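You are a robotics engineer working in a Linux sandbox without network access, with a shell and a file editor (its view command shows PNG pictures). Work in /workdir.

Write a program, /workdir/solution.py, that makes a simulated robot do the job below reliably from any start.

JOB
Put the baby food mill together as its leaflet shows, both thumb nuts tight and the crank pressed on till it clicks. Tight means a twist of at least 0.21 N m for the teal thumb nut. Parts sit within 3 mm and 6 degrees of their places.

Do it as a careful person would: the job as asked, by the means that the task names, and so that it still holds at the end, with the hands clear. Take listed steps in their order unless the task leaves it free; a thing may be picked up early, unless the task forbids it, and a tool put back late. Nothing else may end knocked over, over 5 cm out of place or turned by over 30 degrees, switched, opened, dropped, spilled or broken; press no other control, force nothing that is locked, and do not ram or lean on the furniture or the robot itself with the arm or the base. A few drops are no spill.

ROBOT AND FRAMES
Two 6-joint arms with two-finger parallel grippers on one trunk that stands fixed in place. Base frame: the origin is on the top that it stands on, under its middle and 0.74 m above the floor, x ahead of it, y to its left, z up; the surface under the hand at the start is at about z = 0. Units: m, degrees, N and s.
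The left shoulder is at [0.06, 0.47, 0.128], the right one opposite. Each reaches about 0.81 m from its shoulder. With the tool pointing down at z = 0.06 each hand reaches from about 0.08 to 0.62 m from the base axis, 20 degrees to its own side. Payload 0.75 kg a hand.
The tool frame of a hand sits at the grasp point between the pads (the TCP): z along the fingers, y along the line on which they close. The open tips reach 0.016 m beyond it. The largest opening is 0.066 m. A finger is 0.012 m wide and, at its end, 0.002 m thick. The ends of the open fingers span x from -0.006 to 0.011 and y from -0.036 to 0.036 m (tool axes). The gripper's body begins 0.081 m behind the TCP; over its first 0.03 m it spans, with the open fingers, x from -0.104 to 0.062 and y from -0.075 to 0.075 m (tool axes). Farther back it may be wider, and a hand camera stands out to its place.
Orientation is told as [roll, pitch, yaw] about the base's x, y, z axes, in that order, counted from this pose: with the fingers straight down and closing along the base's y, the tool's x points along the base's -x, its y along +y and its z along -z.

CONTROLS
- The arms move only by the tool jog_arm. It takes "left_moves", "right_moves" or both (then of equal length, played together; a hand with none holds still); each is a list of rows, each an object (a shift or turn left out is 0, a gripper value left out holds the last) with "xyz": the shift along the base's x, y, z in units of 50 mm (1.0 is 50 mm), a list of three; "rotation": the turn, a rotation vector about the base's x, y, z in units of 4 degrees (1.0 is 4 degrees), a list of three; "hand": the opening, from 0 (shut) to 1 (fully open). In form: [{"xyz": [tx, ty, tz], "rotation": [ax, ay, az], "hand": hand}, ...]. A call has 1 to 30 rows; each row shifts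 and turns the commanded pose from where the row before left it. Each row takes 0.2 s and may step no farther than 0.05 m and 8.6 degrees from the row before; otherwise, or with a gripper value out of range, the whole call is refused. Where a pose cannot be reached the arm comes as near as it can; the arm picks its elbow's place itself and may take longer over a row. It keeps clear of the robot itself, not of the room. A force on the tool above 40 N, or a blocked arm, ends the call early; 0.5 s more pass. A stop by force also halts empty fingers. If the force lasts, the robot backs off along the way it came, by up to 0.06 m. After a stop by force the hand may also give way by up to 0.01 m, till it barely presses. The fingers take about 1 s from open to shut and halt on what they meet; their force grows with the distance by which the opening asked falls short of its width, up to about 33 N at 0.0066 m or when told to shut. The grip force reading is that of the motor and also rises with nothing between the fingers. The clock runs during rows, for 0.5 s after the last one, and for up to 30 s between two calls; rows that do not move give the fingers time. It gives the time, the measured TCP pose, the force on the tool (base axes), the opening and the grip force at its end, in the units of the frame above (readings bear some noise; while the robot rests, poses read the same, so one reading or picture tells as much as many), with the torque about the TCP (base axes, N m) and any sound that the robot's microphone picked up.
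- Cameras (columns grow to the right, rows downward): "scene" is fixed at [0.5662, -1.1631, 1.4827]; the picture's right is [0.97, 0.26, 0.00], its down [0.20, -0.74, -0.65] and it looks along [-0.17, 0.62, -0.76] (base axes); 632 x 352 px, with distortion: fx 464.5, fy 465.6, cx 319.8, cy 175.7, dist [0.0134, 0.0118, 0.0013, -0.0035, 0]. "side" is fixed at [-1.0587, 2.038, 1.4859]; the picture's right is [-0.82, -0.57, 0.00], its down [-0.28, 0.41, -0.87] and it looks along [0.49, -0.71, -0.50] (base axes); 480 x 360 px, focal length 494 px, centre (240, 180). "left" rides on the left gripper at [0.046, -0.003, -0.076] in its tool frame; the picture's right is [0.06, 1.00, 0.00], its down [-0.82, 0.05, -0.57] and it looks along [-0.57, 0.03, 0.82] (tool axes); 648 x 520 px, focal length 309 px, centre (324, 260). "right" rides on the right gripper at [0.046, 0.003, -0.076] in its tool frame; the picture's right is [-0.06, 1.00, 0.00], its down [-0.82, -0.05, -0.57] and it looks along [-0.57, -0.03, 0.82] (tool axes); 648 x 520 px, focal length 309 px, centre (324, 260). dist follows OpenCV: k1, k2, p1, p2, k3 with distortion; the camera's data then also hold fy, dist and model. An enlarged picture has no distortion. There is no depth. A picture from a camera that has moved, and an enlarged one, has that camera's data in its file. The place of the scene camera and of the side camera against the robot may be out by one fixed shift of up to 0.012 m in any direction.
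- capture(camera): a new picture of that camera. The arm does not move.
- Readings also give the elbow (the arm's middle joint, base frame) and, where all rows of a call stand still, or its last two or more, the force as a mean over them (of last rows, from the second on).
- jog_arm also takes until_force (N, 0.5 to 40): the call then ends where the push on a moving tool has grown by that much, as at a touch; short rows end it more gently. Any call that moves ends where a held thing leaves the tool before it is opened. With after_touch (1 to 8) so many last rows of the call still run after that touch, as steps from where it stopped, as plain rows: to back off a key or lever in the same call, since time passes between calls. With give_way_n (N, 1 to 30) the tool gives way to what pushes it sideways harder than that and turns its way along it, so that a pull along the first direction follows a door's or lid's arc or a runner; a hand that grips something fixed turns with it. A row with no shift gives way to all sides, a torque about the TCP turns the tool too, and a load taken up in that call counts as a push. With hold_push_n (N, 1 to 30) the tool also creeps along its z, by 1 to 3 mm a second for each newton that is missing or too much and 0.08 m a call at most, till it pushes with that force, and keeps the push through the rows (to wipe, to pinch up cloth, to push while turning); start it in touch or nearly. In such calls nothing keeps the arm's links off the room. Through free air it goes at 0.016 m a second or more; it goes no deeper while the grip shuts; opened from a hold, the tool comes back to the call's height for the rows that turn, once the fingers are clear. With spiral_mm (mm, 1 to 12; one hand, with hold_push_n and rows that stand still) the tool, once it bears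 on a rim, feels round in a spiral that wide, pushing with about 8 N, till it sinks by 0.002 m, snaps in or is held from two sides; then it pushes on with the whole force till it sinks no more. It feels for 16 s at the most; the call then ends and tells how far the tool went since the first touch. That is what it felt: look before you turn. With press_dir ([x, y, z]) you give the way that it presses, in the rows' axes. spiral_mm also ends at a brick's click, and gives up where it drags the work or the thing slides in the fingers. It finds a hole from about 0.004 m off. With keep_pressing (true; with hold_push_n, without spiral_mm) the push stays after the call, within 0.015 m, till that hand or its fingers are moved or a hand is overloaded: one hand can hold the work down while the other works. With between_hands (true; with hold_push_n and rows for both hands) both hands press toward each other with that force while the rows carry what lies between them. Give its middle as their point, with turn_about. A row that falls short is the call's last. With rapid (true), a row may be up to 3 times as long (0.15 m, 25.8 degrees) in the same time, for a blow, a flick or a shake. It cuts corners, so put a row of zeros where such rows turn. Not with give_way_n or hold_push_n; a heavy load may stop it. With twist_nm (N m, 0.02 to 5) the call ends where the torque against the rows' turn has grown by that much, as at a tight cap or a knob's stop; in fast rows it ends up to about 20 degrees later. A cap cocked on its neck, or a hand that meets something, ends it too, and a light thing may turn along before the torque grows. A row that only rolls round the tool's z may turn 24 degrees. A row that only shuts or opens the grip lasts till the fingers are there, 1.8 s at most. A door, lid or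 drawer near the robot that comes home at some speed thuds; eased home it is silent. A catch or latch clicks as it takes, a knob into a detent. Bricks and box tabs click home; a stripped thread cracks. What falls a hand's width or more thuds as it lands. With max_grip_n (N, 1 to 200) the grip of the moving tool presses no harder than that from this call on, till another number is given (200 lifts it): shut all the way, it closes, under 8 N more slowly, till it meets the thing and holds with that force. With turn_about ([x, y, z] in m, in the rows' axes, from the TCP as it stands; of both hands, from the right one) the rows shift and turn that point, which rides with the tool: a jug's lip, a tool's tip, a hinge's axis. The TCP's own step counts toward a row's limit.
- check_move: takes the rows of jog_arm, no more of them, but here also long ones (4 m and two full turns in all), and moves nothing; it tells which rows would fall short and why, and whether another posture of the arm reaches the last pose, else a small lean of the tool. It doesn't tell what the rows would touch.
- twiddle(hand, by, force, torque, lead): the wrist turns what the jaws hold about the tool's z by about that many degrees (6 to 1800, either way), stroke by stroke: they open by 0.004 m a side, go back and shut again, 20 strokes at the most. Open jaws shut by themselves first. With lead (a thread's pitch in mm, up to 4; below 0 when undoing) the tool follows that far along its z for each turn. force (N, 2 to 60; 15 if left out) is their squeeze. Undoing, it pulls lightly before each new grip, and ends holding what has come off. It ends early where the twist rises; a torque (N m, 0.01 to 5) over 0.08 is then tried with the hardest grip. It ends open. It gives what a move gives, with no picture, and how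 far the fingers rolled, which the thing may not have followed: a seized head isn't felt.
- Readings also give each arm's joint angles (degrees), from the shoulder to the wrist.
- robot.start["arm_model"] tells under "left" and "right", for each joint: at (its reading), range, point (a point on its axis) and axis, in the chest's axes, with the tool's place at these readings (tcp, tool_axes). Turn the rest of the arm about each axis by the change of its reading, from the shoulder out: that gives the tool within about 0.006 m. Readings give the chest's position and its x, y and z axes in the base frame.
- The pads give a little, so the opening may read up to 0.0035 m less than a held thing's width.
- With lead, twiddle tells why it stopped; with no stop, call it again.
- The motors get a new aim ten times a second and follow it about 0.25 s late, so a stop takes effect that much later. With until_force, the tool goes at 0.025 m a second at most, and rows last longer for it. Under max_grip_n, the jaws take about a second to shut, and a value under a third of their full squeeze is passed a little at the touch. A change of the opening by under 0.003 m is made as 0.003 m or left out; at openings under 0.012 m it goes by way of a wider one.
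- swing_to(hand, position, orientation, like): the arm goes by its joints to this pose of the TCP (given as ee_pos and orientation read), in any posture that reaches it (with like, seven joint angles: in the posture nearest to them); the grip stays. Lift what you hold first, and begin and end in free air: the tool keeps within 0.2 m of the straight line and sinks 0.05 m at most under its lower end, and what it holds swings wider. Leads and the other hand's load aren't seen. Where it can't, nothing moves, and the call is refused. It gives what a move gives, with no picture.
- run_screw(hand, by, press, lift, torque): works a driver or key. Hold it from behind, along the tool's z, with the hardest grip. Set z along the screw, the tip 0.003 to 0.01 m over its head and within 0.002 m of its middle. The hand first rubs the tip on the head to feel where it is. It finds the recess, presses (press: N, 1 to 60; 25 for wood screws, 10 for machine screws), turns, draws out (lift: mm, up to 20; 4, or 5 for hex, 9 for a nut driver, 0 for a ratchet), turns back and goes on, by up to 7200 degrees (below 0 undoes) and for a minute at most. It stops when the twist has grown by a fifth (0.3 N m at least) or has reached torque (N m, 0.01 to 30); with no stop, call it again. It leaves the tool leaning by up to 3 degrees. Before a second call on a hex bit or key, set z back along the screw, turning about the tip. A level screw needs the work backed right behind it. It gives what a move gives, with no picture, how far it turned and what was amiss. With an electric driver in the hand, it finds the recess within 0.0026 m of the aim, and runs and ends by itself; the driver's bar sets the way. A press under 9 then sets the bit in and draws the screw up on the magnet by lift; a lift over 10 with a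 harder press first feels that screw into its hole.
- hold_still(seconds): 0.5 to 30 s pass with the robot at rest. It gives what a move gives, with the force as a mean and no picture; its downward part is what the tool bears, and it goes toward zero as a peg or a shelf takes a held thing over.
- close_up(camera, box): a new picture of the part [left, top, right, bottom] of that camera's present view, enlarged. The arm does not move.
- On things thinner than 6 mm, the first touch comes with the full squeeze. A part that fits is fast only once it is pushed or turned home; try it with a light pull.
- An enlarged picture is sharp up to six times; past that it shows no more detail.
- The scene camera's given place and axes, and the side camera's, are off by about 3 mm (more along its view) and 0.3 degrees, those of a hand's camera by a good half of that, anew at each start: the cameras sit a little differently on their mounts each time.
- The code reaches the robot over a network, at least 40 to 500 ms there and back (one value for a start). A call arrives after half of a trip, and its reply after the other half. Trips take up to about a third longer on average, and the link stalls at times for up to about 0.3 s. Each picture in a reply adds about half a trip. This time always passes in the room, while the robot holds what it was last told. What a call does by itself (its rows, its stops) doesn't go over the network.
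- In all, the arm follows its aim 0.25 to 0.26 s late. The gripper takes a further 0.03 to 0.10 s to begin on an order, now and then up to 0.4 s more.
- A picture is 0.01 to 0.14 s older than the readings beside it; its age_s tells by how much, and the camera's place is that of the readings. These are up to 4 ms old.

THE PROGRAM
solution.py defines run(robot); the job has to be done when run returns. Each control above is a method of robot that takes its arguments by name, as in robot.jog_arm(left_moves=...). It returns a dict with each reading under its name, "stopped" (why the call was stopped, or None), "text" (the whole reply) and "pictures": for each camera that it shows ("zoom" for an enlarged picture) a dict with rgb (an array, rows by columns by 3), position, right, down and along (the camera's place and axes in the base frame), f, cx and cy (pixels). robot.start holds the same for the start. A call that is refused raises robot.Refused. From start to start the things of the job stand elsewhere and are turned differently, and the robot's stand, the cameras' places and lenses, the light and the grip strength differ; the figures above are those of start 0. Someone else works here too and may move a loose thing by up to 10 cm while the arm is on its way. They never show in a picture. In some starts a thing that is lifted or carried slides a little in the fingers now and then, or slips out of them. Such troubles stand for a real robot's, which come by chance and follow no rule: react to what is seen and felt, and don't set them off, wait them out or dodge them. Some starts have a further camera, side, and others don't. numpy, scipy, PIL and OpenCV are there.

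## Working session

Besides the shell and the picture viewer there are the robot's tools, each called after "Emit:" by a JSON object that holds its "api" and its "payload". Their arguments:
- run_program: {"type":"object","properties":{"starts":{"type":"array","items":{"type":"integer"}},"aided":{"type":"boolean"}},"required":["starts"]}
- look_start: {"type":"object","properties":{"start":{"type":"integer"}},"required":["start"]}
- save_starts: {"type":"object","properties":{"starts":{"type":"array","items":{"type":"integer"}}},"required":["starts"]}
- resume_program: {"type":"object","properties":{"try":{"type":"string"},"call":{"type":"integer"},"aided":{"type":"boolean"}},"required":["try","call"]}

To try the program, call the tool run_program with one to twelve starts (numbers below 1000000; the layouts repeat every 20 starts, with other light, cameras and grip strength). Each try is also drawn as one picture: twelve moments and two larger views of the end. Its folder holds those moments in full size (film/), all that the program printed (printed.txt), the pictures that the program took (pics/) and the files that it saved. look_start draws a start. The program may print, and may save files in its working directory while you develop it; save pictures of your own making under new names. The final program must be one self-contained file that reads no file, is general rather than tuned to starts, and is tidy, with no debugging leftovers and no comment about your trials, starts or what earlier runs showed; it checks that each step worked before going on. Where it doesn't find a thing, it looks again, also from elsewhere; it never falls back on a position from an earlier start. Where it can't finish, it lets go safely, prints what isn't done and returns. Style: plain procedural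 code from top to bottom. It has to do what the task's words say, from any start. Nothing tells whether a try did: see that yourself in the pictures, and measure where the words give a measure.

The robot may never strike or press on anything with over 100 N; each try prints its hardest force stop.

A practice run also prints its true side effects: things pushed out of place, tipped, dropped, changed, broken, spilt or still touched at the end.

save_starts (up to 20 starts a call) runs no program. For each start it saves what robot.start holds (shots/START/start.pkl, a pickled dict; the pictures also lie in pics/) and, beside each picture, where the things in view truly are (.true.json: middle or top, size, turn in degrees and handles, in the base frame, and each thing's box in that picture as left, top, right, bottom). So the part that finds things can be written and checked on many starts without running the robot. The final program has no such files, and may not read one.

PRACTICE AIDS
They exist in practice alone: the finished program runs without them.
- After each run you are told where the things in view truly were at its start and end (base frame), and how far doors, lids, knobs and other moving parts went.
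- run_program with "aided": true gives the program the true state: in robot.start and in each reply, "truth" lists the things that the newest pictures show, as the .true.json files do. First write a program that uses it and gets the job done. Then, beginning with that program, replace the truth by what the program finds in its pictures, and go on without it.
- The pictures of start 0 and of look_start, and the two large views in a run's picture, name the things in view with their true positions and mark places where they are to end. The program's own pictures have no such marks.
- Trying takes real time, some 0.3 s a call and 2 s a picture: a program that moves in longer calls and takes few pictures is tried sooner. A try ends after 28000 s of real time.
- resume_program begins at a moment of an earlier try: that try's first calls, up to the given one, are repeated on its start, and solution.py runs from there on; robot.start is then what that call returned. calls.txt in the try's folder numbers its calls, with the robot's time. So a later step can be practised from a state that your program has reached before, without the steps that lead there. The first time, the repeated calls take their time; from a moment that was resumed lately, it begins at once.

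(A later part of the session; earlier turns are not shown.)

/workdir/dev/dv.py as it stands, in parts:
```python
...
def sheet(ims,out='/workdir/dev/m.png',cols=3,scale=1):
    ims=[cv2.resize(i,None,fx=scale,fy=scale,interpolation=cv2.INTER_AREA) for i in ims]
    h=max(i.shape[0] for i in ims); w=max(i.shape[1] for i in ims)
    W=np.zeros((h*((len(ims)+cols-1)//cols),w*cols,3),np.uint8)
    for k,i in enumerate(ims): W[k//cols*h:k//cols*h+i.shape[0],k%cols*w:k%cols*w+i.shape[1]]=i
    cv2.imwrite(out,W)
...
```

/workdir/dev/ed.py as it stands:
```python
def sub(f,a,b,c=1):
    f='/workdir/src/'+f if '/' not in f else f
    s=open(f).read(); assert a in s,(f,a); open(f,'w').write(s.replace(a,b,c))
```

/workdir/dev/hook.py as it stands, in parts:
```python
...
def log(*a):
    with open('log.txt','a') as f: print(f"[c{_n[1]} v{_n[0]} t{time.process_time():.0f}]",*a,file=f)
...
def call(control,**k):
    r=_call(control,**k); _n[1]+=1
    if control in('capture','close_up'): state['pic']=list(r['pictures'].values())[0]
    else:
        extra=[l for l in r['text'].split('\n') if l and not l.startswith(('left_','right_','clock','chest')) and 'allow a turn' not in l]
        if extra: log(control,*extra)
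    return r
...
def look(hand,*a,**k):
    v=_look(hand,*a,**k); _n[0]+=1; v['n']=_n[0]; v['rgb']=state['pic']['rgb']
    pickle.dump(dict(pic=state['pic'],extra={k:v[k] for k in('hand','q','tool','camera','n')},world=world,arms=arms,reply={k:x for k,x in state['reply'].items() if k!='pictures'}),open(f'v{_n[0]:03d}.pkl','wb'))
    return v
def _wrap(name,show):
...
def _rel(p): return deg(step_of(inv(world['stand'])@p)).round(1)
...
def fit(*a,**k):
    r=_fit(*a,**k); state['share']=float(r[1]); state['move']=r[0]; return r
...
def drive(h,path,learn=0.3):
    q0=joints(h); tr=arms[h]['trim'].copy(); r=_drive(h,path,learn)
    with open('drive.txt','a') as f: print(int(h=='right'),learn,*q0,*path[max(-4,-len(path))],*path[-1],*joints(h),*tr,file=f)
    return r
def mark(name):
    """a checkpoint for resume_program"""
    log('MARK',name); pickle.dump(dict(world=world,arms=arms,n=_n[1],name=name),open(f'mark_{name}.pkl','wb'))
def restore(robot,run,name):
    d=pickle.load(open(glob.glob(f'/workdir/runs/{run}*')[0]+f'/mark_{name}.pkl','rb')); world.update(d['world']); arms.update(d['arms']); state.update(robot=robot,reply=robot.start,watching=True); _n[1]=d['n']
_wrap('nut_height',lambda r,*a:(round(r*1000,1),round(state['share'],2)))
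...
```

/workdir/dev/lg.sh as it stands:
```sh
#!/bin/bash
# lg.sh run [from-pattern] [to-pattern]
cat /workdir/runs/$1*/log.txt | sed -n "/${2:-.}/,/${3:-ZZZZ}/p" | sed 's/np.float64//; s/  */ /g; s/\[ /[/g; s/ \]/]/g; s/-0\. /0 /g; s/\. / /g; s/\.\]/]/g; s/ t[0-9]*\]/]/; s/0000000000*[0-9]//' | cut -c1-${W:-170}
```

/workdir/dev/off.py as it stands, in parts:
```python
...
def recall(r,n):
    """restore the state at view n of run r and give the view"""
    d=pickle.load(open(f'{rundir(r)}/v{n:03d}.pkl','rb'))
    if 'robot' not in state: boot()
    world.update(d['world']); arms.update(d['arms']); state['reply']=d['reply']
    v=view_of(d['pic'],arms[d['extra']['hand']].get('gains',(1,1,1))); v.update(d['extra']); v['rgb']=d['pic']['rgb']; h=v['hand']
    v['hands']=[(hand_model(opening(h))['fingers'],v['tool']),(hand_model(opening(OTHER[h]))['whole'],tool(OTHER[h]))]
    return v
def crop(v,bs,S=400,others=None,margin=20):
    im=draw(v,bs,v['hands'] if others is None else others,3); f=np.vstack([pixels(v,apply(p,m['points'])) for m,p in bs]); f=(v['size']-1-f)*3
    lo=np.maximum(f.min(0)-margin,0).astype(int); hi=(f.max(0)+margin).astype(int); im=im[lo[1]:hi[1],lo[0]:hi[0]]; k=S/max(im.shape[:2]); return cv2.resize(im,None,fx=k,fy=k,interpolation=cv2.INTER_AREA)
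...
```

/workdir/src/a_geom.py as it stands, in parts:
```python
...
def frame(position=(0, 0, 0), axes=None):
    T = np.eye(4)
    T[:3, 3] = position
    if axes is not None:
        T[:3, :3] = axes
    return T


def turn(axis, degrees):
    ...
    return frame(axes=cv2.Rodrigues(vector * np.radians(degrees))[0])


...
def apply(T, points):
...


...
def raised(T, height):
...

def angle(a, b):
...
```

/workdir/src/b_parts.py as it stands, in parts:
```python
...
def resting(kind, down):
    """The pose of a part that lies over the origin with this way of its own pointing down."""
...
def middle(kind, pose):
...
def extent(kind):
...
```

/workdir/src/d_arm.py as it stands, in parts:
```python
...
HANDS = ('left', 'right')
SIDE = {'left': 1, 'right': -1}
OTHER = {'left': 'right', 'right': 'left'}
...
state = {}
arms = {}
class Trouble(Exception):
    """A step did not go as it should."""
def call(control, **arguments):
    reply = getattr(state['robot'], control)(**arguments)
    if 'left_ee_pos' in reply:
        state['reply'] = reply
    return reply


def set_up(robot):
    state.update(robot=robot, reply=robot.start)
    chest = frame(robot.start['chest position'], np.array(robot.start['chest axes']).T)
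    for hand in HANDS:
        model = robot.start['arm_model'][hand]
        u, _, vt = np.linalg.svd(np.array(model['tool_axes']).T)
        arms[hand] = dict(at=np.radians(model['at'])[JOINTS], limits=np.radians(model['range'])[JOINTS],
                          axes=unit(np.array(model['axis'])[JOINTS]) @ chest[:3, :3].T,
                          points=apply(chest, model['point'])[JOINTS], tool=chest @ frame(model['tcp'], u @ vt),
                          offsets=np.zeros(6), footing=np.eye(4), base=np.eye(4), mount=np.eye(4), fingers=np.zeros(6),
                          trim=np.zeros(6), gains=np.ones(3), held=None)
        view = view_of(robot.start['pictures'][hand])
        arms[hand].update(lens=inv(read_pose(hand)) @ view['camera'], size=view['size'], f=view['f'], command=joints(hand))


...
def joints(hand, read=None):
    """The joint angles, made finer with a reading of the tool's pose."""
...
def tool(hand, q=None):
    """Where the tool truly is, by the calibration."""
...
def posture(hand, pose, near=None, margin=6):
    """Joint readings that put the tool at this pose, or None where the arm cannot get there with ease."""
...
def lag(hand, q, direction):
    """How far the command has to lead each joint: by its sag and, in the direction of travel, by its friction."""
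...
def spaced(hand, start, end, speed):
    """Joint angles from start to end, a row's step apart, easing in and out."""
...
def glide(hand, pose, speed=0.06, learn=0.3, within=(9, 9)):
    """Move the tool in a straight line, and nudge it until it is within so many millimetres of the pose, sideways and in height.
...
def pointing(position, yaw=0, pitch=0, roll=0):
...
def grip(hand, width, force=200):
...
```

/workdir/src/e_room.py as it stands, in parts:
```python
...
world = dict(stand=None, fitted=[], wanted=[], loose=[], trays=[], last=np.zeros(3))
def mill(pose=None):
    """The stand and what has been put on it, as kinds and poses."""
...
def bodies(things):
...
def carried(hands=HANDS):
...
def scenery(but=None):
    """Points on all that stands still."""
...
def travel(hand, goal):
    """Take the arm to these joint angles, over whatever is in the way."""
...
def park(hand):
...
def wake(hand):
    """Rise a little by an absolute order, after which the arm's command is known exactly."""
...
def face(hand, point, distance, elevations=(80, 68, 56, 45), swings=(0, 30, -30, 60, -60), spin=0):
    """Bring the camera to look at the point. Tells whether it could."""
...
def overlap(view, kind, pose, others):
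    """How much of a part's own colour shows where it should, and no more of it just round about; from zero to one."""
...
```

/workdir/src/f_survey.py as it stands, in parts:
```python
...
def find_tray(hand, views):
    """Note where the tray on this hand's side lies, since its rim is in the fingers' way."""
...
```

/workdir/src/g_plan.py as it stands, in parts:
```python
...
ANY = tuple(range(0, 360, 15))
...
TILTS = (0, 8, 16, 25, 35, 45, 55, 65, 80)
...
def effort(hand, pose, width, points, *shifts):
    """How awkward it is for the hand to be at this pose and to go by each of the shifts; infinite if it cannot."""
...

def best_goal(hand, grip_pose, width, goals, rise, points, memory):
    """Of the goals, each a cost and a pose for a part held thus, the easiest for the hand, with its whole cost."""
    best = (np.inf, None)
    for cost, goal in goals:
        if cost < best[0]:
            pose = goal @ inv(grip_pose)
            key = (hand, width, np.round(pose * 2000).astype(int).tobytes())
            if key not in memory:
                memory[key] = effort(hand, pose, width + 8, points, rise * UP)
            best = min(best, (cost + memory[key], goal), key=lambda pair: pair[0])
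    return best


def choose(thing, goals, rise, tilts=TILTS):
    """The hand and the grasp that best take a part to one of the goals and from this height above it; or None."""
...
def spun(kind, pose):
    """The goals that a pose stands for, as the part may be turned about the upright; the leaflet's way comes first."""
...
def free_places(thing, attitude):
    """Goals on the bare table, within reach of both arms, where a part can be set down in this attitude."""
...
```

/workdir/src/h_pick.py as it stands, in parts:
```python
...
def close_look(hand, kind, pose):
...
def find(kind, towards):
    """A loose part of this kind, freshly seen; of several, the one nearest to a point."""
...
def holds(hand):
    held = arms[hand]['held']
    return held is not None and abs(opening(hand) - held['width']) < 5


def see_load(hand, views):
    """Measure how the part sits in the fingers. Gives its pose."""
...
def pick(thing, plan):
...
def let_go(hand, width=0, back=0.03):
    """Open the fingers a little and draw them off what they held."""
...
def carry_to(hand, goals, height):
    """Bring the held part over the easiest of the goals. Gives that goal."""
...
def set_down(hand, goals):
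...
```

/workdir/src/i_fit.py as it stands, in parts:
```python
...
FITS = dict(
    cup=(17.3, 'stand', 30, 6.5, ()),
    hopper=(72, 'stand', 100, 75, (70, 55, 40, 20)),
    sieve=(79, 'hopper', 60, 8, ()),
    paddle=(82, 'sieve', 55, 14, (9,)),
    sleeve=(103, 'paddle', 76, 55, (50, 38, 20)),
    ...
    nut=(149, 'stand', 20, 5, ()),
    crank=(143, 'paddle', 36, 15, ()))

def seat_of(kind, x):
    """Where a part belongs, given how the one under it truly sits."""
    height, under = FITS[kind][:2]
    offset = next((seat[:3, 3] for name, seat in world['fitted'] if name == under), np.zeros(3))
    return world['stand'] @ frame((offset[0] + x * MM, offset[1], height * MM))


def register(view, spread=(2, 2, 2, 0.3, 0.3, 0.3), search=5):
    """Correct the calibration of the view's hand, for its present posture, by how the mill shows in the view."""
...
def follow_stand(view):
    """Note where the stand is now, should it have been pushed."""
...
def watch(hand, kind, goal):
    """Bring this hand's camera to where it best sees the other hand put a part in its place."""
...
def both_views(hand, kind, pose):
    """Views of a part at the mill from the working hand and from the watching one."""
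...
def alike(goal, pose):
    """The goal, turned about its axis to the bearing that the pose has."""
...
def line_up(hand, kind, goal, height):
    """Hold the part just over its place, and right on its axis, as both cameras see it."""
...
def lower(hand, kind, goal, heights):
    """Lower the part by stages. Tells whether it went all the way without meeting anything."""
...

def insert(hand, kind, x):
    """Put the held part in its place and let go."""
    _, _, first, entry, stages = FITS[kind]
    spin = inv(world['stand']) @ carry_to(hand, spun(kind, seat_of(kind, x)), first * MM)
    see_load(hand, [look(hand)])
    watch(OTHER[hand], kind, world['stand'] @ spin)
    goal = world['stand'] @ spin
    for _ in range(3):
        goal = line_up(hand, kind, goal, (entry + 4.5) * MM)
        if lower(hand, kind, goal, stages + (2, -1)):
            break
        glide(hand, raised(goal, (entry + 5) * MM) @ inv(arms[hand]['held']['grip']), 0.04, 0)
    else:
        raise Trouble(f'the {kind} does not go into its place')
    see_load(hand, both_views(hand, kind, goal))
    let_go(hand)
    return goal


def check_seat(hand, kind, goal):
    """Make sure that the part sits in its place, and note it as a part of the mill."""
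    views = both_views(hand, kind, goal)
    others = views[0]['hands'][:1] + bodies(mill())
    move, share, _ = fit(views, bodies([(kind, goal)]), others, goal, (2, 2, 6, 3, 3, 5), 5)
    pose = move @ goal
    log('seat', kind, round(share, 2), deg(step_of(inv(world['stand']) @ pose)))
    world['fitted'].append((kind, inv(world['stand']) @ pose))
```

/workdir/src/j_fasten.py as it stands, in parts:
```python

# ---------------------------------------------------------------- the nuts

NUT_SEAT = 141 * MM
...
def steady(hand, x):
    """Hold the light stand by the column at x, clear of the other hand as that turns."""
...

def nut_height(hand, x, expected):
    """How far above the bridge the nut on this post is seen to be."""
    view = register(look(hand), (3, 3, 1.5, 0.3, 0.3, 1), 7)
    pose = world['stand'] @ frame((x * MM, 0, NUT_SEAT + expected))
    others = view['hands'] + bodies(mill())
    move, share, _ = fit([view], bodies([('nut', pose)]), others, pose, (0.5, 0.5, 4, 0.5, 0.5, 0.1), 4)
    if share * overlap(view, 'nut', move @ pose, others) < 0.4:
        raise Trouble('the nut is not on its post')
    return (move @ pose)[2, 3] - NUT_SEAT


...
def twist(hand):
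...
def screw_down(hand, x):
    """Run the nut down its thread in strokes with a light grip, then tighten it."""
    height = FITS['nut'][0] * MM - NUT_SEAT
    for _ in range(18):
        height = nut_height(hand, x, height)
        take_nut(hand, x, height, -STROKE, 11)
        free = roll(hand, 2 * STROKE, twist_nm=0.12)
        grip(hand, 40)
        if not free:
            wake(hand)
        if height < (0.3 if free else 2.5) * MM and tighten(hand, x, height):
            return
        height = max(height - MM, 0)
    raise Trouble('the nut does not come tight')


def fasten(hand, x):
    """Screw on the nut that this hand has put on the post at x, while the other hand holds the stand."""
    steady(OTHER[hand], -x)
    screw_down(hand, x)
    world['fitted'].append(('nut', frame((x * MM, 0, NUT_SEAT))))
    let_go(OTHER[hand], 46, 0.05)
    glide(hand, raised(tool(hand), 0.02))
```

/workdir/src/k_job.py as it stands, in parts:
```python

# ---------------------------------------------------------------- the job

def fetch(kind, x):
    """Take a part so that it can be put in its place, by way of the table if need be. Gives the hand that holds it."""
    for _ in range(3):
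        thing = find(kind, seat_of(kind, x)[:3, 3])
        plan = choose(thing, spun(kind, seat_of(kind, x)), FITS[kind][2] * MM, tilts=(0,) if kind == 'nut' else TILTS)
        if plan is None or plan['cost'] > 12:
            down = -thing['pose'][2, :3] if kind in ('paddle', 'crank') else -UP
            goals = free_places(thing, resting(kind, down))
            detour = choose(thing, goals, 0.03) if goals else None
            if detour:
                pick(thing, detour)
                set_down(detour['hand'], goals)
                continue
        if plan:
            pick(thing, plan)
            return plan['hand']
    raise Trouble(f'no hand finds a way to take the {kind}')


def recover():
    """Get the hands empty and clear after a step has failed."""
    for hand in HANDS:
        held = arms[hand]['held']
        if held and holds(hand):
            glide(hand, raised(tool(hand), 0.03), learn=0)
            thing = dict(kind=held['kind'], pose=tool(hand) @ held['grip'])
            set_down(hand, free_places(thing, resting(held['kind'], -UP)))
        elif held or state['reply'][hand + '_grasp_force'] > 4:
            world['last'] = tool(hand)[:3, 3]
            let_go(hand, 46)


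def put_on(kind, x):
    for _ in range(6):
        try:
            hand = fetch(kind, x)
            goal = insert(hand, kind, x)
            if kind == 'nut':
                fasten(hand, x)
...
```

```bash
cd /workdir; W=200 bash dev/lg.sh 033
```

```text
[c639 v1] inspect crank True 0.79 [232 435 17] up [0.01 1 0.02]
[c639 v1] choose crank ('left', (7.4), 'w', 16, 36, 'tilt', 45, [36.0, -2.5, 32.5])
[c640 v1] grip l 36 -> 35.8 0.0
[c642 v2] sharpen 0.98 [231.2 434.7 15.2] [0.02 1 -0.04]
[c643 v2] glide l [-1.2 0.8 -2.6 -0.1 0.3 -0.2] F [1 0 0]
[c644 v3] sharpen 0.99 [231.4 435 16] [0.02 1 -0.04]
[c646 v3] glide l [0.4 0.6 -0.3 -0.2 0.4 -0] F [0 0 0]
[c647 v3] grip l 0 -> 14.4 32.9
[c648 v3] glide l [1.7 0.9 1.3 0.1 -0.2 0] F [-1 -1 -2]
[c649 v4] load 0.92 slid [-0.2 -0.1 0.6 0.4 0.2 -0] at [-340.5 -78.6 45.3 34.2 -109.6 -103.7]
[c651 v5] load 0.96 slid [0 0.4 -0.5 -0.3 -0.9 -0.2] at [-1.9 -2.6 181.7 -0.5 -1 120.2]
[c653 v6] register r 0.49 [-0.4 2.1 0.6 -0.2 -0.3 -0.3]
[c654 v7] register l 0.8 [-3.5 1.7 1.3 0.2 -0.1 -0.5]
[c655 v8] load 0.61 slid [1.1 -0.7 -3.6 -1.1 1.5 -0.1] at [-1.2 -5.8 181.6 1.2 0.4 121.6]
[c658 v8] glide l [-0.2 0 -0.9 0.2 0.3 -0.1] F [-1 1 1]
[c660 v10] load 0.67 slid [0.5 0.3 0.8 0 0.9 -0.9] at [-0.4 -0.4 163.6 0.1 1.1 122.5]
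[c660 v10] MARK hover
[c661 v10] glide l [-0.3 0.2 -0.6 0.1 -0.2 -0.2] F [0 1 -1]
[c663 v12] load 0.68 slid [-0.4 0 0 -0.1 -0.4 -0.4] at [0 -0.7 156.2 -0.6 0 123.1]
[c663 v12] MARK h12
[c664 v12] glide l [0.5 0.2 0.8 0 0 -0] F [-1 1 -1]
[c666 v14] load 0.73 slid [-0.1 0.3 0.1 -0.1 0.3 -0.2] at [-0.4 -1.2 150.9 -0.8 -0.1 123.1]
[c666 v14] MARK h8
[c667 v14] glide l [0.5 0.3 -0.6 0.3 -0.1 0.1] F [-2 1 2]
[c669 v16] load 0.68 slid [0.1 -0.3 0.2 0 -0.1 0.1] at [0.3 -1.1 149 -0.9 -0.3 122.6]
[c669 v16] MARK h5
[c673 v16] glide l [0.4 0.7 -2.3 0.4 0.1 -0.3] F [-1 1 3]
[c675 v18] load 0.68 slid [0.1 0.2 0.2 0.8 1.5 0.2] at [0.2 -1.7 147.7 -0.3 1.4 122.3]
[c675 v18] MARK h2
```

```bash
cd /workdir/dev; cat > q1.py <<'E'
exec(open('/workdir/dev/off.py').read())
ims=[]
for n in (9,10,17,18):
    v=recall(33,n)
    ims.append(crop(v,bodies(carried()+mill()[6:]),480,margin=40))
sheet(ims,cols=2)
E
python q1.py
```

```text
(no output)
```

View /workdir/dev/m.png

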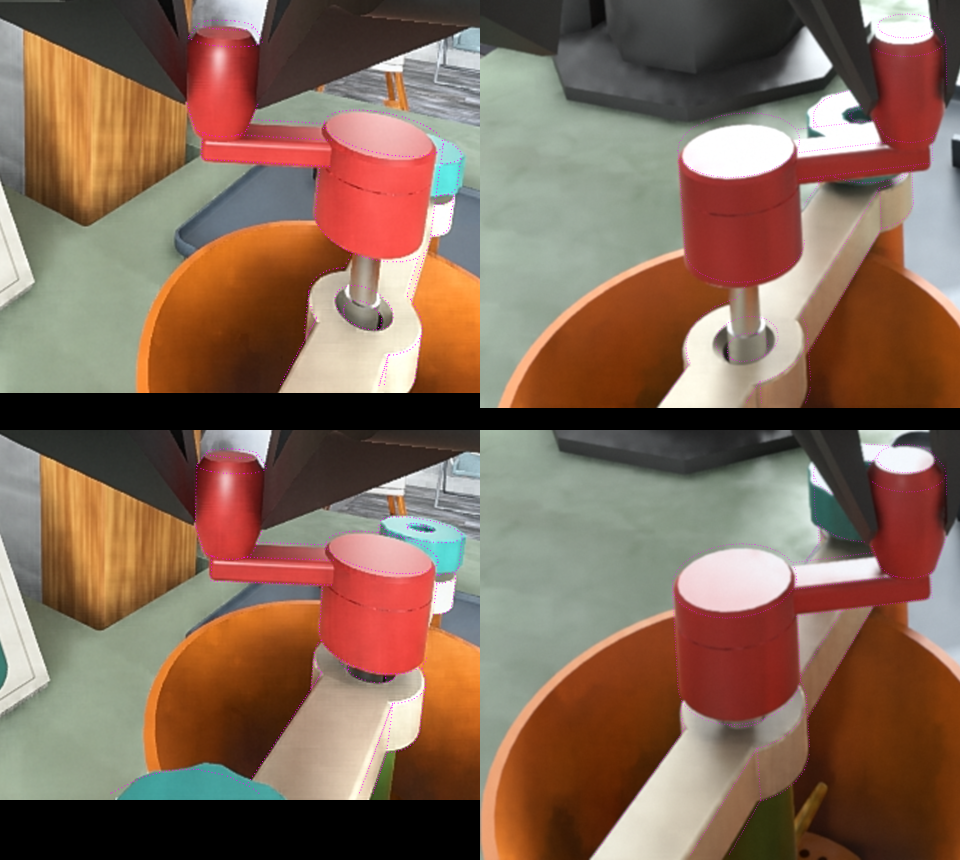

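```bash
cd /workdir; cat > solution.py <<'E'
exec(open('/workdir/dev/hook.py').read())
def run(robot):
    try: job(robot)
    except Trouble as e: print(e)
def job(robot):
    restore(robot,'033','h5')
    hand='left'; kind='crank'
    goal=alike(seat_of(kind,0),tool(hand)@arms[hand]['held']['grip'])
    let_go(hand)
    check_seat(hand,kind,raised(goal,0.004))
    pose=mill()[-1][1]
    top=frame(apply(pose,(0,0,0.023)))
    points=scenery()
    ways=[(h,top@turn('z',b)@DOWN@frame((-PAD*MM,0,-TIP*MM))) for h in HANDS for b in ANY]
    hand,at=min(ways,key=lambda w:effort(w[0],raised(w[1],0.01),0,points,0.03*UP))
    log(hand)
    grip(hand,0)
    travel(hand,posture(hand,raised(at,0.035)))
    register(look(hand))
    glide(hand,raised(at,0.004),within=(1,2))
    mark('press')
    for n in (8,14,20,30):
        r=call('jog_arm',**{hand+'_moves':[{'xyz':[0,0,0]}]*10},hold_push_n=n)
        log(n,_rel(tool(hand)),r[hand+'_wrist_force'],{k:v for k,v in r.items() if not k.startswith(('left','right','chest','pictures','text'))})
    wake(hand)
    world['fitted'].pop()
    check_seat(hand,kind,goal)
    for h in HANDS: park(h)
E
```

```text
(no output)
```

Emit:
{"api": "resume_program", "payload": {"try": "033_start0", "call": 669}}

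```text
start 0: the program crashed; ended at 1288 s after 16 calls; force stops 0; side effects: mill crank is still touched; picture: runs/034_start0/film.png
truly, at the start (base frame, m): food mill stand middle [0.295, 0.07, 0.077], turned -90.0 degrees; green catch cup middle [0.27, 0.27, 0.028], turned -90.0 degrees; orange mill hopper middle [0.385, 0.325, 0.033], turned -90.0 degrees; sieve disc middle [0.342, -0.337, 0.009], turned 27.0 degrees; yellow mill paddle middle [0.407, -0.293, 0.042], turned -91.0 degrees; green spacer sleeve middle [0.343, -0.248, 0.016], turned 99.0 degrees; cream mill bridge middle [0.26, -0.185, 0.01], turned -90.0 degrees; teal thumb nut middle [0.33, -0.185, 0.012], turned -90.0 degrees; teal thumb nut middle [0.08, -0.212, 0.008], turned -130.0 degrees; red mill crank middle [0.228, 0.437, 0.017], turned 125.0 degrees; paddle tray middle [0.335, -0.185, 0.01], turned -90.0 degrees; hopper tray middle [0.335, 0.325, 0.01], turned -90.0 degrees; food mill leaflet middle [0.599, 0.223, 0.133], turned -88.0 degrees
truly, at the end (base frame, m): food mill stand middle [0.296, 0.071, 0.077], turned -91.0 degrees; green catch cup middle [0.296, 0.071, 0.042], turned -91.0 degrees; orange mill hopper middle [0.296, 0.072, 0.1], turned -91.0 degrees; sieve disc middle [0.297, 0.071, 0.087], turned 91.0 degrees; yellow mill paddle middle [0.297, 0.071, 0.121], turned -91.0 degrees; green spacer sleeve middle [0.297, 0.071, 0.115], turned 143.0 degrees; cream mill bridge middle [0.296, 0.072, 0.135], turned -91.0 degrees; teal thumb nut middle [0.295, -0.001, 0.149], turned -139.0 degrees; teal thumb nut middle [0.297, 0.143, 0.149], turned -140.0 degrees; red mill crank middle [0.31, 0.079, 0.167], turned 32.0 degrees; paddle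 tray middle [0.335, -0.185, 0.01], turned -90.0 degrees; hopper tray middle [0.335, 0.325, 0.01], turned -90.0 degrees; food mill leaflet middle [0.599, 0.223, 0.133], turned -88.0 degrees
Traceback (most recent call last):
  File "solution.py", line 3, in run
    try: job(robot)
         ~~~^^^^^^^
  File "solution.py", line 25, in job
    wake(hand)
    ~~~~^^^^^^
  File "/workdir/src/e_room.py", line 129, in wake
    call('swing_to', hand=hand, position=pose[:3, 3].tolist(),
    ~~~~^^^^^^^^^^^^^^^^^^^^^^^^^^^^^^^^^^^^^^^^^^^^^^^^^^^^^^
  File "<string>", line 11, in call
  File "/workdir/src/d_arm.py", line 19, in call
    reply = getattr(state['robot'], control)(**arguments)
Refused: it found no way there; nothing moved
```

```bash
cd /workdir; W=330 bash dev/lg.sh 034
```

```text
[c670 v0] grip l 25 -> 25.4 0.0
[c671 v0] glide l [-1.1 2.1 2.2 -0.1 0 -0.1] F [2 -1 -0]
[c673 v2] seat crank 0.7 [-0.44 -0.89 146.1 0.69 0.56 122.71]
[c673 v2] left
[c674 v2] grip l 0 -> 0.0 22.8
[c676 v3] register l 0.82 [-1.9 2.2 1.1 -0.2 0 -0.2]
[c680 v3] glide l [0.2 0.3 -2.2 0.5 0 0.1] F [-1 2 0]
[c680 v3] MARK press
[c681 v3] 8 [3.2 1.9 184.3 -46.7 172.8 -0.1] [-0.7, 0.6, 6.6] {'stopped': None, 'clock': 1278.6}
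[c682 v3] 14 [3.4 1.7 184.3 -46.6 172 0.3] [-0.1, 0.2, 15.5] {'stopped': None, 'clock': 1281.5}
[c683 v3] jog_arm heard: snap
[c683 v3] 20 [3.4 1 183.5 -46.3 171.4 0.5] [-0.8, 1.8, 22.6] {'stopped': None, 'clock': 1284.5, 'heard': 'snap'}
[c684 v3] 30 [3.6 0.9 183.5 -46.1 170.6 0.8] [-3.4, 4.6, 31.7] {'stopped': None, 'clock': 1287.4}
```

```bash
cd /workdir/dev; cat > e1.py <<'E'
from ed import sub
sub('d_arm.py',"""        state['reply'] = reply
""","""        state['reply'] = reply
    state['heard'] += str(reply.get('heard', ''))
""")
sub('d_arm.py',"state.update(robot=robot, reply=robot.start)","state.update(robot=robot, reply=robot.start, heard='', watching=False)")
sub('/workdir/dev/hook.py',"watching=True","watching=True,heard=''",9)
sub('e_room.py',"""    call('swing_to', hand=hand, position=pose[:3, 3].tolist(),
         orientation=Rotation.from_matrix(pose[:3, :3]).as_euler('xyz', degrees=True).tolist())
    arms[hand]['command'] = q
""","""    try:
        call('swing_to', hand=hand, position=pose[:3, 3].tolist(),
             orientation=Rotation.from_matrix(pose[:3, :3]).as_euler('xyz', degrees=True).tolist())
        arms[hand]['command'] = q
    except state['robot'].Refused:
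        arms[hand]['command'] = joints(hand) + lag(hand, joints(hand), 0)
        drive(hand, spaced(hand, joints(hand), q, 0.06))
""")
sub('i_fit.py',"crank=(143, 'paddle', 36, 15, ()))","crank=(146.5, 'bridge', 32, 12, (7,)))")
sub('i_fit.py',"""    offset = next((seat[:3, 3] for name, seat in world['fitted'] if name == under), np.zeros(3))
""","""    mouth = (0, 0, 76 * MM if under == 'paddle' else 10 * MM)
    offset = next((apply(seat, mouth) for name, seat in world['fitted'] if name == under), np.zeros(3))
""")
s=open('/workdir/src/i_fit.py').read()
s=s[:s.index('def insert(')]+'''def insert(hand, kind, x):
    """Put the held part in its place and let go."""
    _, _, first, entry, stages = FITS[kind]
    state['goal'] = seat_of(kind, x)
    spin = inv(world['stand']) @ carry_to(hand, spun(kind, seat_of(kind, x)), first * MM)
    see_load(hand, [look(hand)])
    watch(OTHER[hand], kind, world['stand'] @ spin)
    state['goal'] = world['stand'] @ spin
    for _ in range(3):
        goal = state['goal'] = line_up(hand, kind, state['goal'], (entry + 4.5) * MM)
        if lower(hand, kind, goal, stages + (2, -1)) and see_load(hand, both_views(hand, kind, goal))[2, 3] - goal[2, 3] < 4.5 * MM:
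            let_go(hand)
            return
        glide(hand, raised(goal, (entry + 5) * MM) @ inv(arms[hand]['held']['grip']), 0.04, 0)
    raise Trouble(f'the {kind} does not go into its place')


def sits(pose, goal):
    return np.linalg.norm(gap(pose, goal)[:3] * (1, 1, 0.8)) < 3 * MM and angle(pose[:3, 2], goal[:3, 2]) < 5.5


def sight_at_mill(views, kind, goal):
    """The pose in which a part best shows at the mill, in its place or stuck above it, with a score up to one."""
    others = views[0]['hands'][:1] + bodies(mill())
    best = (0, goal)
    for height in range(0, int(FITS[kind][3]) + 7, 7):
        guess = raised(goal, height * MM)
        move, share, _ = fit(views, bodies([(kind, guess)]), others, guess, (2, 2, 6, 3, 3, 5), 5)
        colour = max(overlap(view, kind, move @ guess, view['hands'] + bodies(mill())) for view in views)
        best = max(best, (share * min(1, 0.4 + colour) - 0.1 * (not sits(move @ guess, goal)), move @ guess), key=lambda pair: pair[0])
        if best[0] > 0.55:
            break
    return best


def look_at_mill(kind, goal, views):
    """How a part lies at the mill, by these views and by others while they leave doubt; None if it is not there."""
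    best = sight_at_mill(views, kind, goal) if views else (0, goal)
    for hand, elevations in (('left', (58, 50)), ('right', (58, 50)), ('left', (72, 42))):
        if best[0] > 0.45 and sits(best[1], goal):
            break
        park(OTHER[hand])
        if face(hand, middle(kind, goal), 0.14 + 0.6 * extent(kind), elevations, (40, -40, 0)):
            stand, view = world['stand'], look(hand)
            follow_stand(view)
            moved = world['stand'] @ inv(stand)
            goal = moved @ goal
            score, pose = sight_at_mill([register(view), close_look(hand, kind, goal)][1:], kind, goal)
            best = max((best[0] - 0.05, moved @ best[1]), (score, pose), key=lambda pair: pair[0])
    return (best[1], sits(best[1], goal)) if best[0] > 0.3 else (None, False)
'''
open('/workdir/src/i_fit.py','w').write(s)
sub('j_fasten.py',"# ---------------------------------------------------------------- the nuts","# ---------------------------------------------------------------- the nuts and the crank")
s=open('/workdir/src/j_fasten.py').read()
s=s[:s.index('def fasten')]+'''def fasten(hand, x):
    """Screw on the nut that this hand has put on the post at x, while the other hand holds the stand."""
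    steady(OTHER[hand], -x)
    screw_down(hand, x)
    let_go(OTHER[hand], 46, 0.05)
    glide(hand, raised(tool(hand), 0.02))


def clicked():
    return 'snap' in state['heard'] or 'click' in state['heard']


def press_home():
    """Press on the crank's hub with shut fingers until it clicks."""
    top, points = frame(apply(world['fitted'][-1][1], (0, 0, 23 * MM))), scenery()
    ways = [(hand, top @ turn('z', bearing) @ DOWN @ frame((-PAD * MM, 0, -TIP * MM))) for hand in HANDS for bearing in ANY]
    hand, touch = min(ways, key=lambda way: effort(way[0], raised(world['stand'] @ way[1], 0.01), 0, points, 0.03 * UP))
    park(OTHER[hand])
    grip(hand, 0)
    travel(hand, posture(hand, raised(world['stand'] @ touch, 0.035)))
    view = look(hand)
    follow_stand(view)
    register(view)
    glide(hand, raised(world['stand'] @ touch, 4 * MM), within=(1, 2))
    for force in (12, 22, 30):
        if force < 30 or not clicked():
            call('jog_arm', **{hand + '_moves': [{'xyz': [0, 0, 0]}] * 12}, hold_push_n=force)
    if not clicked():
        call('jog_arm', **{hand + '_moves': [{'xyz': [0, 0, -0.04]}] * 25}, until_force=40)
    wake(hand)
    if not clicked():
        raise Trouble('the crank does not click')
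'''
open('/workdir/src/j_fasten.py','w').write(s)
sub('j_fasten.py',"""    view = register(look(hand), (3, 3, 1.5, 0.3, 0.3, 1), 7)
    pose = world['stand'] @ frame((x * MM, 0, NUT_SEAT + expected))
    others = view['hands'] + bodies(mill())
""","""    view = register(look(hand), (3, 3, 1.5, 0.3, 0.3, 1), 7)
    pose = world['stand'] @ frame((x * MM, 0, NUT_SEAT + expected))
    others = view['hands'] + bodies(mill()[:-1])
""")
sub('j_fasten.py',"""    return (move @ pose)[2, 3] - NUT_SEAT
""","""    world['fitted'][-1] = ('nut', frame((x * MM, 0, (move @ pose)[2, 3])))
    return (move @ pose)[2, 3] - NUT_SEAT
""")
sub('j_fasten.py',"def nut_height(hand, x, expected):","def nut_height(hand, x):")
sub('j_fasten.py',"    pose = world['stand'] @ frame((x * MM, 0, NUT_SEAT + expected))\n","    pose = world['stand'] @ frame((x * MM, 0, world['fitted'][-1][1][2, 3]))\n")
sub('j_fasten.py',"""    height = FITS['nut'][0] * MM - NUT_SEAT
    for _ in range(18):
        height = nut_height(hand, x, height)
""","""    for _ in range(18):
        height = nut_height(hand, x)
""")
sub('j_fasten.py',"""            return
        height = max(height - MM, 0)
""","""            world['fitted'][-1] = ('nut', frame((x * MM, 0, NUT_SEAT)))
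            return
""")
sub('j_fasten.py','''    steady(OTHER[hand], -x)
''','''    over = world['stand'] @ frame((x * MM, 0, NUT_SEAT + 0.05)) @ DOWN
    if np.linalg.norm(gap(tool(hand), over)[:3]) > 0.03:
        park(OTHER[hand])
        grip(hand, 40)
        travel(hand, posture(hand, alike(over, pointing((0, 0, 0), -60 * SIDE[hand]))))
    steady(OTHER[hand], -x)
''')
open('/workdir/src/k_job.py','w').write('''

# ---------------------------------------------------------------- the job

STEPS = [('cup', 0), ('hopper', 0), ('sieve', 0), ('paddle', 0), ('sleeve', 0), ('bridge', 0), ('nut', POST), ('nut', -POST), ('crank', 0)]


def fetch(kind, x, askew):
    """Take a part so that it can be put in its place, by way of the table if need be. Gives the hand that holds it.

    askew is its pose if it is already at the mill but does not sit right."""
    for _ in range(4):
        thing = find(kind, seat_of(kind, x)[:3, 3]) if askew is None else dict(kind=kind, pose=askew)
        askew = None
        plan = choose(thing, spun(kind, seat_of(kind, x)), FITS[kind][2] * MM, tilts=(0,) if kind == 'nut' else TILTS)
        if plan is None or plan['cost'] > 12:
            down = -thing['pose'][2, :3] if kind in ('paddle', 'crank') else -UP
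            goals = free_places(thing, resting(kind, down))
            detour = choose(thing, goals, 0.03) if goals else None
            if detour:
                pick(thing, detour)
                set_down(detour['hand'], goals)
                continue
        if plan:
            pick(thing, plan)
            return plan['hand']
    raise Trouble(f'no hand finds a way to take the {kind}')


def recover():
    """Get the hands empty and clear after a step has failed."""
    for hand in HANDS:
        held = arms[hand]['held']
        try:
            if held and holds(hand):
                wake(hand)
                set_down(hand, free_places(dict(kind=held['kind']), resting(held['kind'], -UP)))
            elif held or state['reply'][hand + '_grasp_force'] > 4:
                world['last'] = tool(hand)[:3, 3]
                let_go(hand, 46)
                wake(hand)
        except Trouble as trouble:
            print(f'While clearing the hands: {trouble}.')


def persist(step, *arguments):
    """Carry out a step, and try it again where it fails."""
    for _ in range(3):
        try:
            return step(*arguments)
        except Trouble as trouble:
            print(f'Trying again: {trouble}.')
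            recover()
    return step(*arguments)


def put_on(kind, x):
    """Bring a part to its place and see that it sits there. Gives the hand that did it."""
    askew, hand = None, None
    for _ in range(9):
        state['goal'], views = None, []
        try:
            hand = fetch(kind, x, askew)
            insert(hand, kind, x)
            views = both_views(hand, kind, state['goal'])
        except Trouble as trouble:
            print(f'Trying again: {trouble}.')
            at_mill = hand and state['goal'] is not None and not holds(hand)
            recover()
            if not at_mill:
                askew = None
                continue
        askew, seated = persist(look_at_mill, kind, state['goal'], views)
        if seated:
            world['fitted'].append((kind, inv(world['stand']) @ askew))
            return hand
        print(f'The {kind} does not sit in its place.')
    raise Trouble(f'the {kind} could not be put in its place')


def prepare():
    """Calibrate both arms on the stand, and see what lies about."""
    world['wanted'] = [kind for kind in KINDS if kind != 'stand']
    for hand in HANDS:
        wake(hand)
    sightings = []
    for hand in HANDS[::-1]:
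        persist(park, hand)
    for hand in HANDS[::-1]:
        sightings = persist(calibrate, hand, sightings)
        find_tray(hand, persist(survey, hand))
        persist(park, hand)


def assemble(steps):
    """Work through the steps, and strike each off once it is done."""
    while steps:
        kind, x = steps[0]
        world['wanted'] = list(dict(steps))
        state['heard'] = ''
        hand = put_on(kind, x)
        if kind == 'nut':
            persist(fasten, hand, x)
        if kind == 'crank':
            persist(press_home)
        steps.pop(0)


def run(robot):
    steps = list(STEPS)
    set_up(robot)
    try:
        prepare()
        assemble(steps)
        print('The mill is put together.')
    except (Trouble, robot.Refused) as trouble:
        print(f"Giving up: {trouble}. Not done: {', '.join(kind for kind, _ in steps)}.")
        recover()
    for hand in HANDS:
        try:
            park(hand)
        except Trouble as trouble:
            print(f'The {hand} hand is not parked: {trouble}.')
''')
sub('h_pick.py','''    held = arms[hand]['held']
    goal = best_goal(''','''    held = arms[hand]['held']
    goal = best_goal(''')
sub('g_plan.py',"def best_goal(hand","def best_goal(hand")
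E
python e1.py; cd ..; cat >> dev/hook.py <<'E'
_wrap('sight_at_mill',lambda r,v,k,g:(k,len(v),round(r[0],2),'share',round(state['share'],2),_rel(r[1]),sits(r[1],g)))
_put=put_on
def put_on(kind,x):
    mark(kind+('2' if x<0 else '')); return _put(kind,x)
_wrap('tighten',lambda r,h,*a:(r,twist(h)))
_print=print
def print(*a,**k):
    if 'file' not in k: log('PRINT',*a)
    _print(*a,**k)
def resume(robot,run,name):
    restore(robot,run,name); state['watching']=False
    names=[k+('2' if x<0 else '') for k,x in STEPS]
    globals()['set_up']=lambda r:None; globals()['prepare']=lambda:None; del STEPS[:names.index(name)]
E
cat > solution.py <<'E'
exec(open('/workdir/dev/hook.py').read())
E
cat > dev/brief.sh <<'E'
#!/bin/bash
# brief.sh run : the key lines of every start of a run
for d in /workdir/runs/$1*; do echo "== $(basename $d)"; grep -E "MARK|!!|PRINT|sight_at|choose|stopped in|heard|tighten" $d/log.txt | grep -v "torque grew" | sed 's/np.float64//; s/  */ /g; s/\[ /[/g; s/ \]/]/g; s/-0\. /0 /g; s/\. / /g; s/\.\]/]/g; s/ t[0-9]*\]/]/' | awk '/MARK/{m=$4; next} /sight_at/&&/True$/&&$6>0.6{printf "%s:%s ",$4,$6; next} /choose/&&!/None/{split($0,a,"[()]"); if(a[3]+0<8) next} /tighten True/{printf "tight "; next} {print}' | cut -c1-${W:-150}; echo; done
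E
chmod +x dev/brief.sh; python -c "
exec(open('solution.py').read()); _print(run)"
```

```text
<function run at 0x7fcfa9a75c60>
```

Emit:
{"api": "run_program", "payload": {"starts": [2,3,5,6]}}

```text
start 2: the program ran to its end; ended at 521 s after 297 calls; force stops 0; side effects: none; picture: runs/035_start2/film.png
truly, at the start (base frame, m): food mill stand middle [0.245, 0.02, 0.077], turned -90.0 degrees; green catch cup middle [0.22, 0.22, 0.028], turned -90.0 degrees; orange mill hopper middle [0.367, 0.338, 0.033], turned -85.0 degrees; sieve disc middle [0.358, -0.204, 0.013], turned 136.0 degrees; yellow mill paddle middle [0.434, -0.373, 0.038], turned -102.0 degrees; green spacer sleeve middle [0.311, -0.348, 0.017], turned 45.0 degrees; cream mill bridge middle [0.21, -0.235, 0.01], turned -90.0 degrees; teal thumb nut middle [0.073, -0.293, 0.008], turned 34.0 degrees; teal thumb nut middle [0.261, -0.315, 0.012], turned 170.0 degrees; red mill crank middle [0.21, 0.38, 0.017], turned 91.0 degrees; food mill leaflet middle [0.546, 0.174, 0.133], turned -89.0 degrees; paddle tray middle [0.285, -0.235, 0.01], turned -90.0 degrees; hopper tray middle [0.285, 0.275, 0.01], turned -90.0 degrees
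truly, at the end (base frame, m): food mill stand middle [0.245, 0.02, 0.077], turned -90.0 degrees; green catch cup middle [0.245, 0.019, 0.042], turned -89.0 degrees; orange mill hopper middle [0.245, 0.019, 0.101], turned -90.0 degrees; sieve disc middle [0.245, 0.02, 0.088], turned 170.0 degrees; yellow mill paddle middle [0.434, -0.373, 0.038], turned -102.0 degrees; green spacer sleeve middle [0.311, -0.348, 0.017], turned 45.0 degrees; cream mill bridge middle [0.21, -0.235, 0.01], turned -90.0 degrees; teal thumb nut middle [0.073, -0.293, 0.008], turned 34.0 degrees; teal thumb nut middle [0.261, -0.315, 0.012], turned 170.0 degrees; red mill crank middle [0.21, 0.38, 0.017], turned 91.0 degrees; hopper tray middle [0.285, 0.275, 0.01], turned -90.0 degrees; paddle tray middle [0.285, -0.235, 0.01], turned -90.0 degrees; food mill leaflet middle [0.546, 0.174, 0.133], turned -89.0 degrees
Trying again: the sieve does not sit in the fingers as it should.
While clearing the hands: the sieve is held so that it cannot be put in place.
Trying again: the sieve is nowhere to be seen.
While clearing the hands: the sieve is held so that it cannot be put in place.
Trying again: the sieve is nowhere to be seen.
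While clearing the hands: the sieve is held so that it cannot be put in place.
Trying again: the right hand was stopped on its way.
Trying again: the right hand finds no free way.
Trying again: the right hand finds no free way.
Trying again: the right hand finds no free way.
Trying again: the right hand finds no free way.
Trying again: the right hand finds no free way.
Trying again: the right hand finds no free way.
Trying again: the right hand finds no free way.
Trying again: the right hand finds no free way.
Trying again: the right hand finds no free way.
Giving up: the paddle could not be put in its place. Not done: paddle, sleeve, bridge, nut, nut, crank.

start 3: the program ran to its end; ended at 1149 s after 570 calls; force stops 0; side effects: none; picture: runs/035_start3/film.png
truly, at the start (base frame, m): food mill stand middle [0.295, 0.07, 0.077], turned -90.0 degrees; green catch cup middle [0.27, 0.27, 0.028], turned -90.0 degrees; orange mill hopper middle [0.385, 0.325, 0.033], turned -90.0 degrees; sieve disc middle [0.405, -0.13, 0.013], turned -90.0 degrees; yellow mill paddle middle [0.47, -0.299, 0.038], turned 45.0 degrees; green spacer sleeve middle [0.223, -0.13, 0.016], turned -89.0 degrees; cream mill bridge middle [0.311, -0.261, 0.01], turned -18.0 degrees; teal thumb nut middle [0.301, -0.188, 0.012], turned -113.0 degrees; teal thumb nut middle [0.302, -0.359, 0.008], turned 135.0 degrees; red mill crank middle [0.253, 0.365, 0.014], turned 88.0 degrees; paddle tray middle [0.335, -0.185, 0.01], turned -90.0 degrees; food mill leaflet middle [0.599, 0.18, 0.133], turned -93.0 degrees; hopper tray middle [0.335, 0.325, 0.01], turned -90.0 degrees
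truly, at the end (base frame, m): food mill stand middle [0.295, 0.07, 0.077], turned -90.0 degrees; green catch cup middle [0.296, 0.069, 0.042], turned -90.0 degrees; orange mill hopper middle [0.296, 0.069, 0.101], turned -90.0 degrees; sieve disc middle [0.296, 0.068, 0.088], turned -74.0 degrees; yellow mill paddle middle [0.296, 0.068, 0.121], turned 91.0 degrees; green spacer sleeve middle [0.12, -0.003, 0.008], turned -58.0 degrees; cream mill bridge middle [0.311, -0.261, 0.01], turned -18.0 degrees; teal thumb nut middle [0.302, -0.359, 0.008], turned 135.0 degrees; red mill crank middle [0.253, 0.365, 0.014], turned 88.0 degrees; hopper tray middle [0.335, 0.325, 0.01], turned -90.0 degrees; paddle tray middle [0.335, -0.185, 0.01], turned -90.0 degrees; food mill leaflet middle [0.599, 0.18, 0.133], turned -93.0 degrees
Trying again: the hopper is not where it was.
Trying again: the right hand finds no free way.
Trying again: the sleeve does not go into its place.
While clearing the hands: the sleeve is held so that it cannot be put in place.
Trying again: the sleeve is nowhere to be seen.
While clearing the hands: the sleeve is held so that it cannot be put in place.
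Trying again: the sleeve is nowhere to be seen.
While clearing the hands: the sleeve is held so that it cannot be put in place.
Trying again: the sleeve is nowhere to be seen.
While clearing the hands: the sleeve is held so that it cannot be put in place.
Trying again: the sleeve is nowhere to be seen.
While clearing the hands: the sleeve is held so that it cannot be put in place.
Trying again: the sleeve is nowhere to be seen.
While clearing the hands: the sleeve is held so that it cannot be put in place.
Trying again: the sleeve is nowhere to be seen.
While clearing the hands: the sleeve is held so that it cannot be put in place.
Trying again: the left hand was stopped on its way.
Trying again: no hand finds a way to take the sleeve.
Giving up: the sleeve could not be put in its place. Not done: sleeve, bridge, nut, nut, crank.

start 5: the program ran to its end; ended at 881 s after 566 calls; force stops 0; side effects: none; picture: runs/035_start5/film.png
truly, at the start (base frame, m): food mill stand middle [0.295, 0.02, 0.077], turned -90.0 degrees; green catch cup middle [0.27, 0.22, 0.028], turned -90.0 degrees; orange mill hopper middle [0.385, 0.275, 0.033], turned -90.0 degrees; sieve disc middle [0.405, -0.195, 0.013], turned -90.0 degrees; yellow mill paddle middle [0.454, -0.33, 0.042], turned 79.0 degrees; green spacer sleeve middle [0.307, -0.212, 0.016], turned -160.0 degrees; cream mill bridge middle [0.26, -0.251, 0.01], turned -90.0 degrees; teal thumb nut middle [0.33, -0.25, 0.012], turned -90.0 degrees; teal thumb nut middle [0.326, -0.334, 0.012], turned -75.0 degrees; red mill crank middle [0.291, 0.325, 0.014], turned 137.0 degrees; paddle tray middle [0.335, -0.251, 0.01], turned -90.0 degrees; food mill leaflet middle [0.587, 0.136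, 0.133], turned -92.0 degrees; hopper tray middle [0.335, 0.275, 0.01], turned -90.0 degrees
truly, at the end (base frame, m): food mill stand middle [0.295, 0.019, 0.077], turned -91.0 degrees; green catch cup middle [0.296, 0.018, 0.042], turned -107.0 degrees; orange mill hopper middle [0.295, 0.019, 0.101], turned -91.0 degrees; sieve disc middle [0.295, 0.018, 0.087], turned -43.0 degrees; yellow mill paddle middle [0.296, 0.019, 0.121], turned 89.0 degrees; green spacer sleeve middle [0.295, 0.019, 0.115], turned 165.0 degrees; cream mill bridge middle [0.296, 0.019, 0.135], turned -91.0 degrees; teal thumb nut middle [0.294, -0.053, 0.149], turned -90.0 degrees; teal thumb nut middle [0.297, 0.091, 0.149], turned -77.0 degrees; red mill crank middle [0.311, 0.023, 0.167], turned 15.0 degrees; hopper tray middle [0.335, 0.275, 0.01], turned -90.0 degrees; paddle tray middle [0.335, -0.251, 0.01], turned -90.0 degrees; food mill leaflet middle [0.587, 0.136, 0.133], turned -92.0 degrees
The mill is put together.

start 6: the program ran to its end; ended at 1091 s after 574 calls; force stops 0; side effects: none; picture: runs/035_start6/film.png
truly, at the start (base frame, m): food mill stand middle [0.295, 0.07, 0.077], turned -90.0 degrees; green catch cup middle [0.27, 0.27, 0.028], turned -90.0 degrees; orange mill hopper middle [0.385, 0.325, 0.033], turned -90.0 degrees; sieve disc middle [0.421, -0.125, 0.013], turned 30.0 degrees; yellow mill paddle middle [0.428, -0.293, 0.042], turned -126.0 degrees; green spacer sleeve middle [0.33, -0.125, 0.016], turned -90.0 degrees; cream mill bridge middle [0.26, -0.185, 0.01], turned -90.0 degrees; teal thumb nut middle [0.33, -0.185, 0.012], turned -90.0 degrees; teal thumb nut middle [0.33, -0.245, 0.012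], turned -90.0 degrees; red mill crank middle [0.216, 0.479, 0.01], turned 4.0 degrees; paddle tray middle [0.335, -0.185, 0.01], turned -90.0 degrees; food mill leaflet middle [0.588, 0.181, 0.133], turned -91.0 degrees; hopper tray middle [0.335, 0.325, 0.01], turned -90.0 degrees
truly, at the end (base frame, m): food mill stand middle [0.295, 0.071, 0.077], turned -89.0 degrees; green catch cup middle [0.296, 0.07, 0.042], turned -89.0 degrees; orange mill hopper middle [0.295, 0.072, 0.101], turned -89.0 degrees; sieve disc middle [0.295, 0.071, 0.087], turned 42.0 degrees; yellow mill paddle middle [0.296, 0.071, 0.121], turned -83.0 degrees; green spacer sleeve middle [0.296, 0.071, 0.115], turned -159.0 degrees; cream mill bridge middle [0.296, 0.071, 0.135], turned -89.0 degrees; teal thumb nut middle [0.296, -0.001, 0.149], turned -105.0 degrees; teal thumb nut middle [0.294, 0.143, 0.149], turned -26.0 degrees; red mill crank middle [0.307, 0.059, 0.167], turned -46.0 degrees; hopper tray middle [0.335, 0.325, 0.01], turned -90.0 degrees; paddle tray middle [0.335, -0.185, 0.01], turned -90.0 degrees; food mill leaflet middle [0.588, 0.181, 0.133], turned -91.0 degrees
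Trying again: the hopper is not where it was.
The mill is put together.
```

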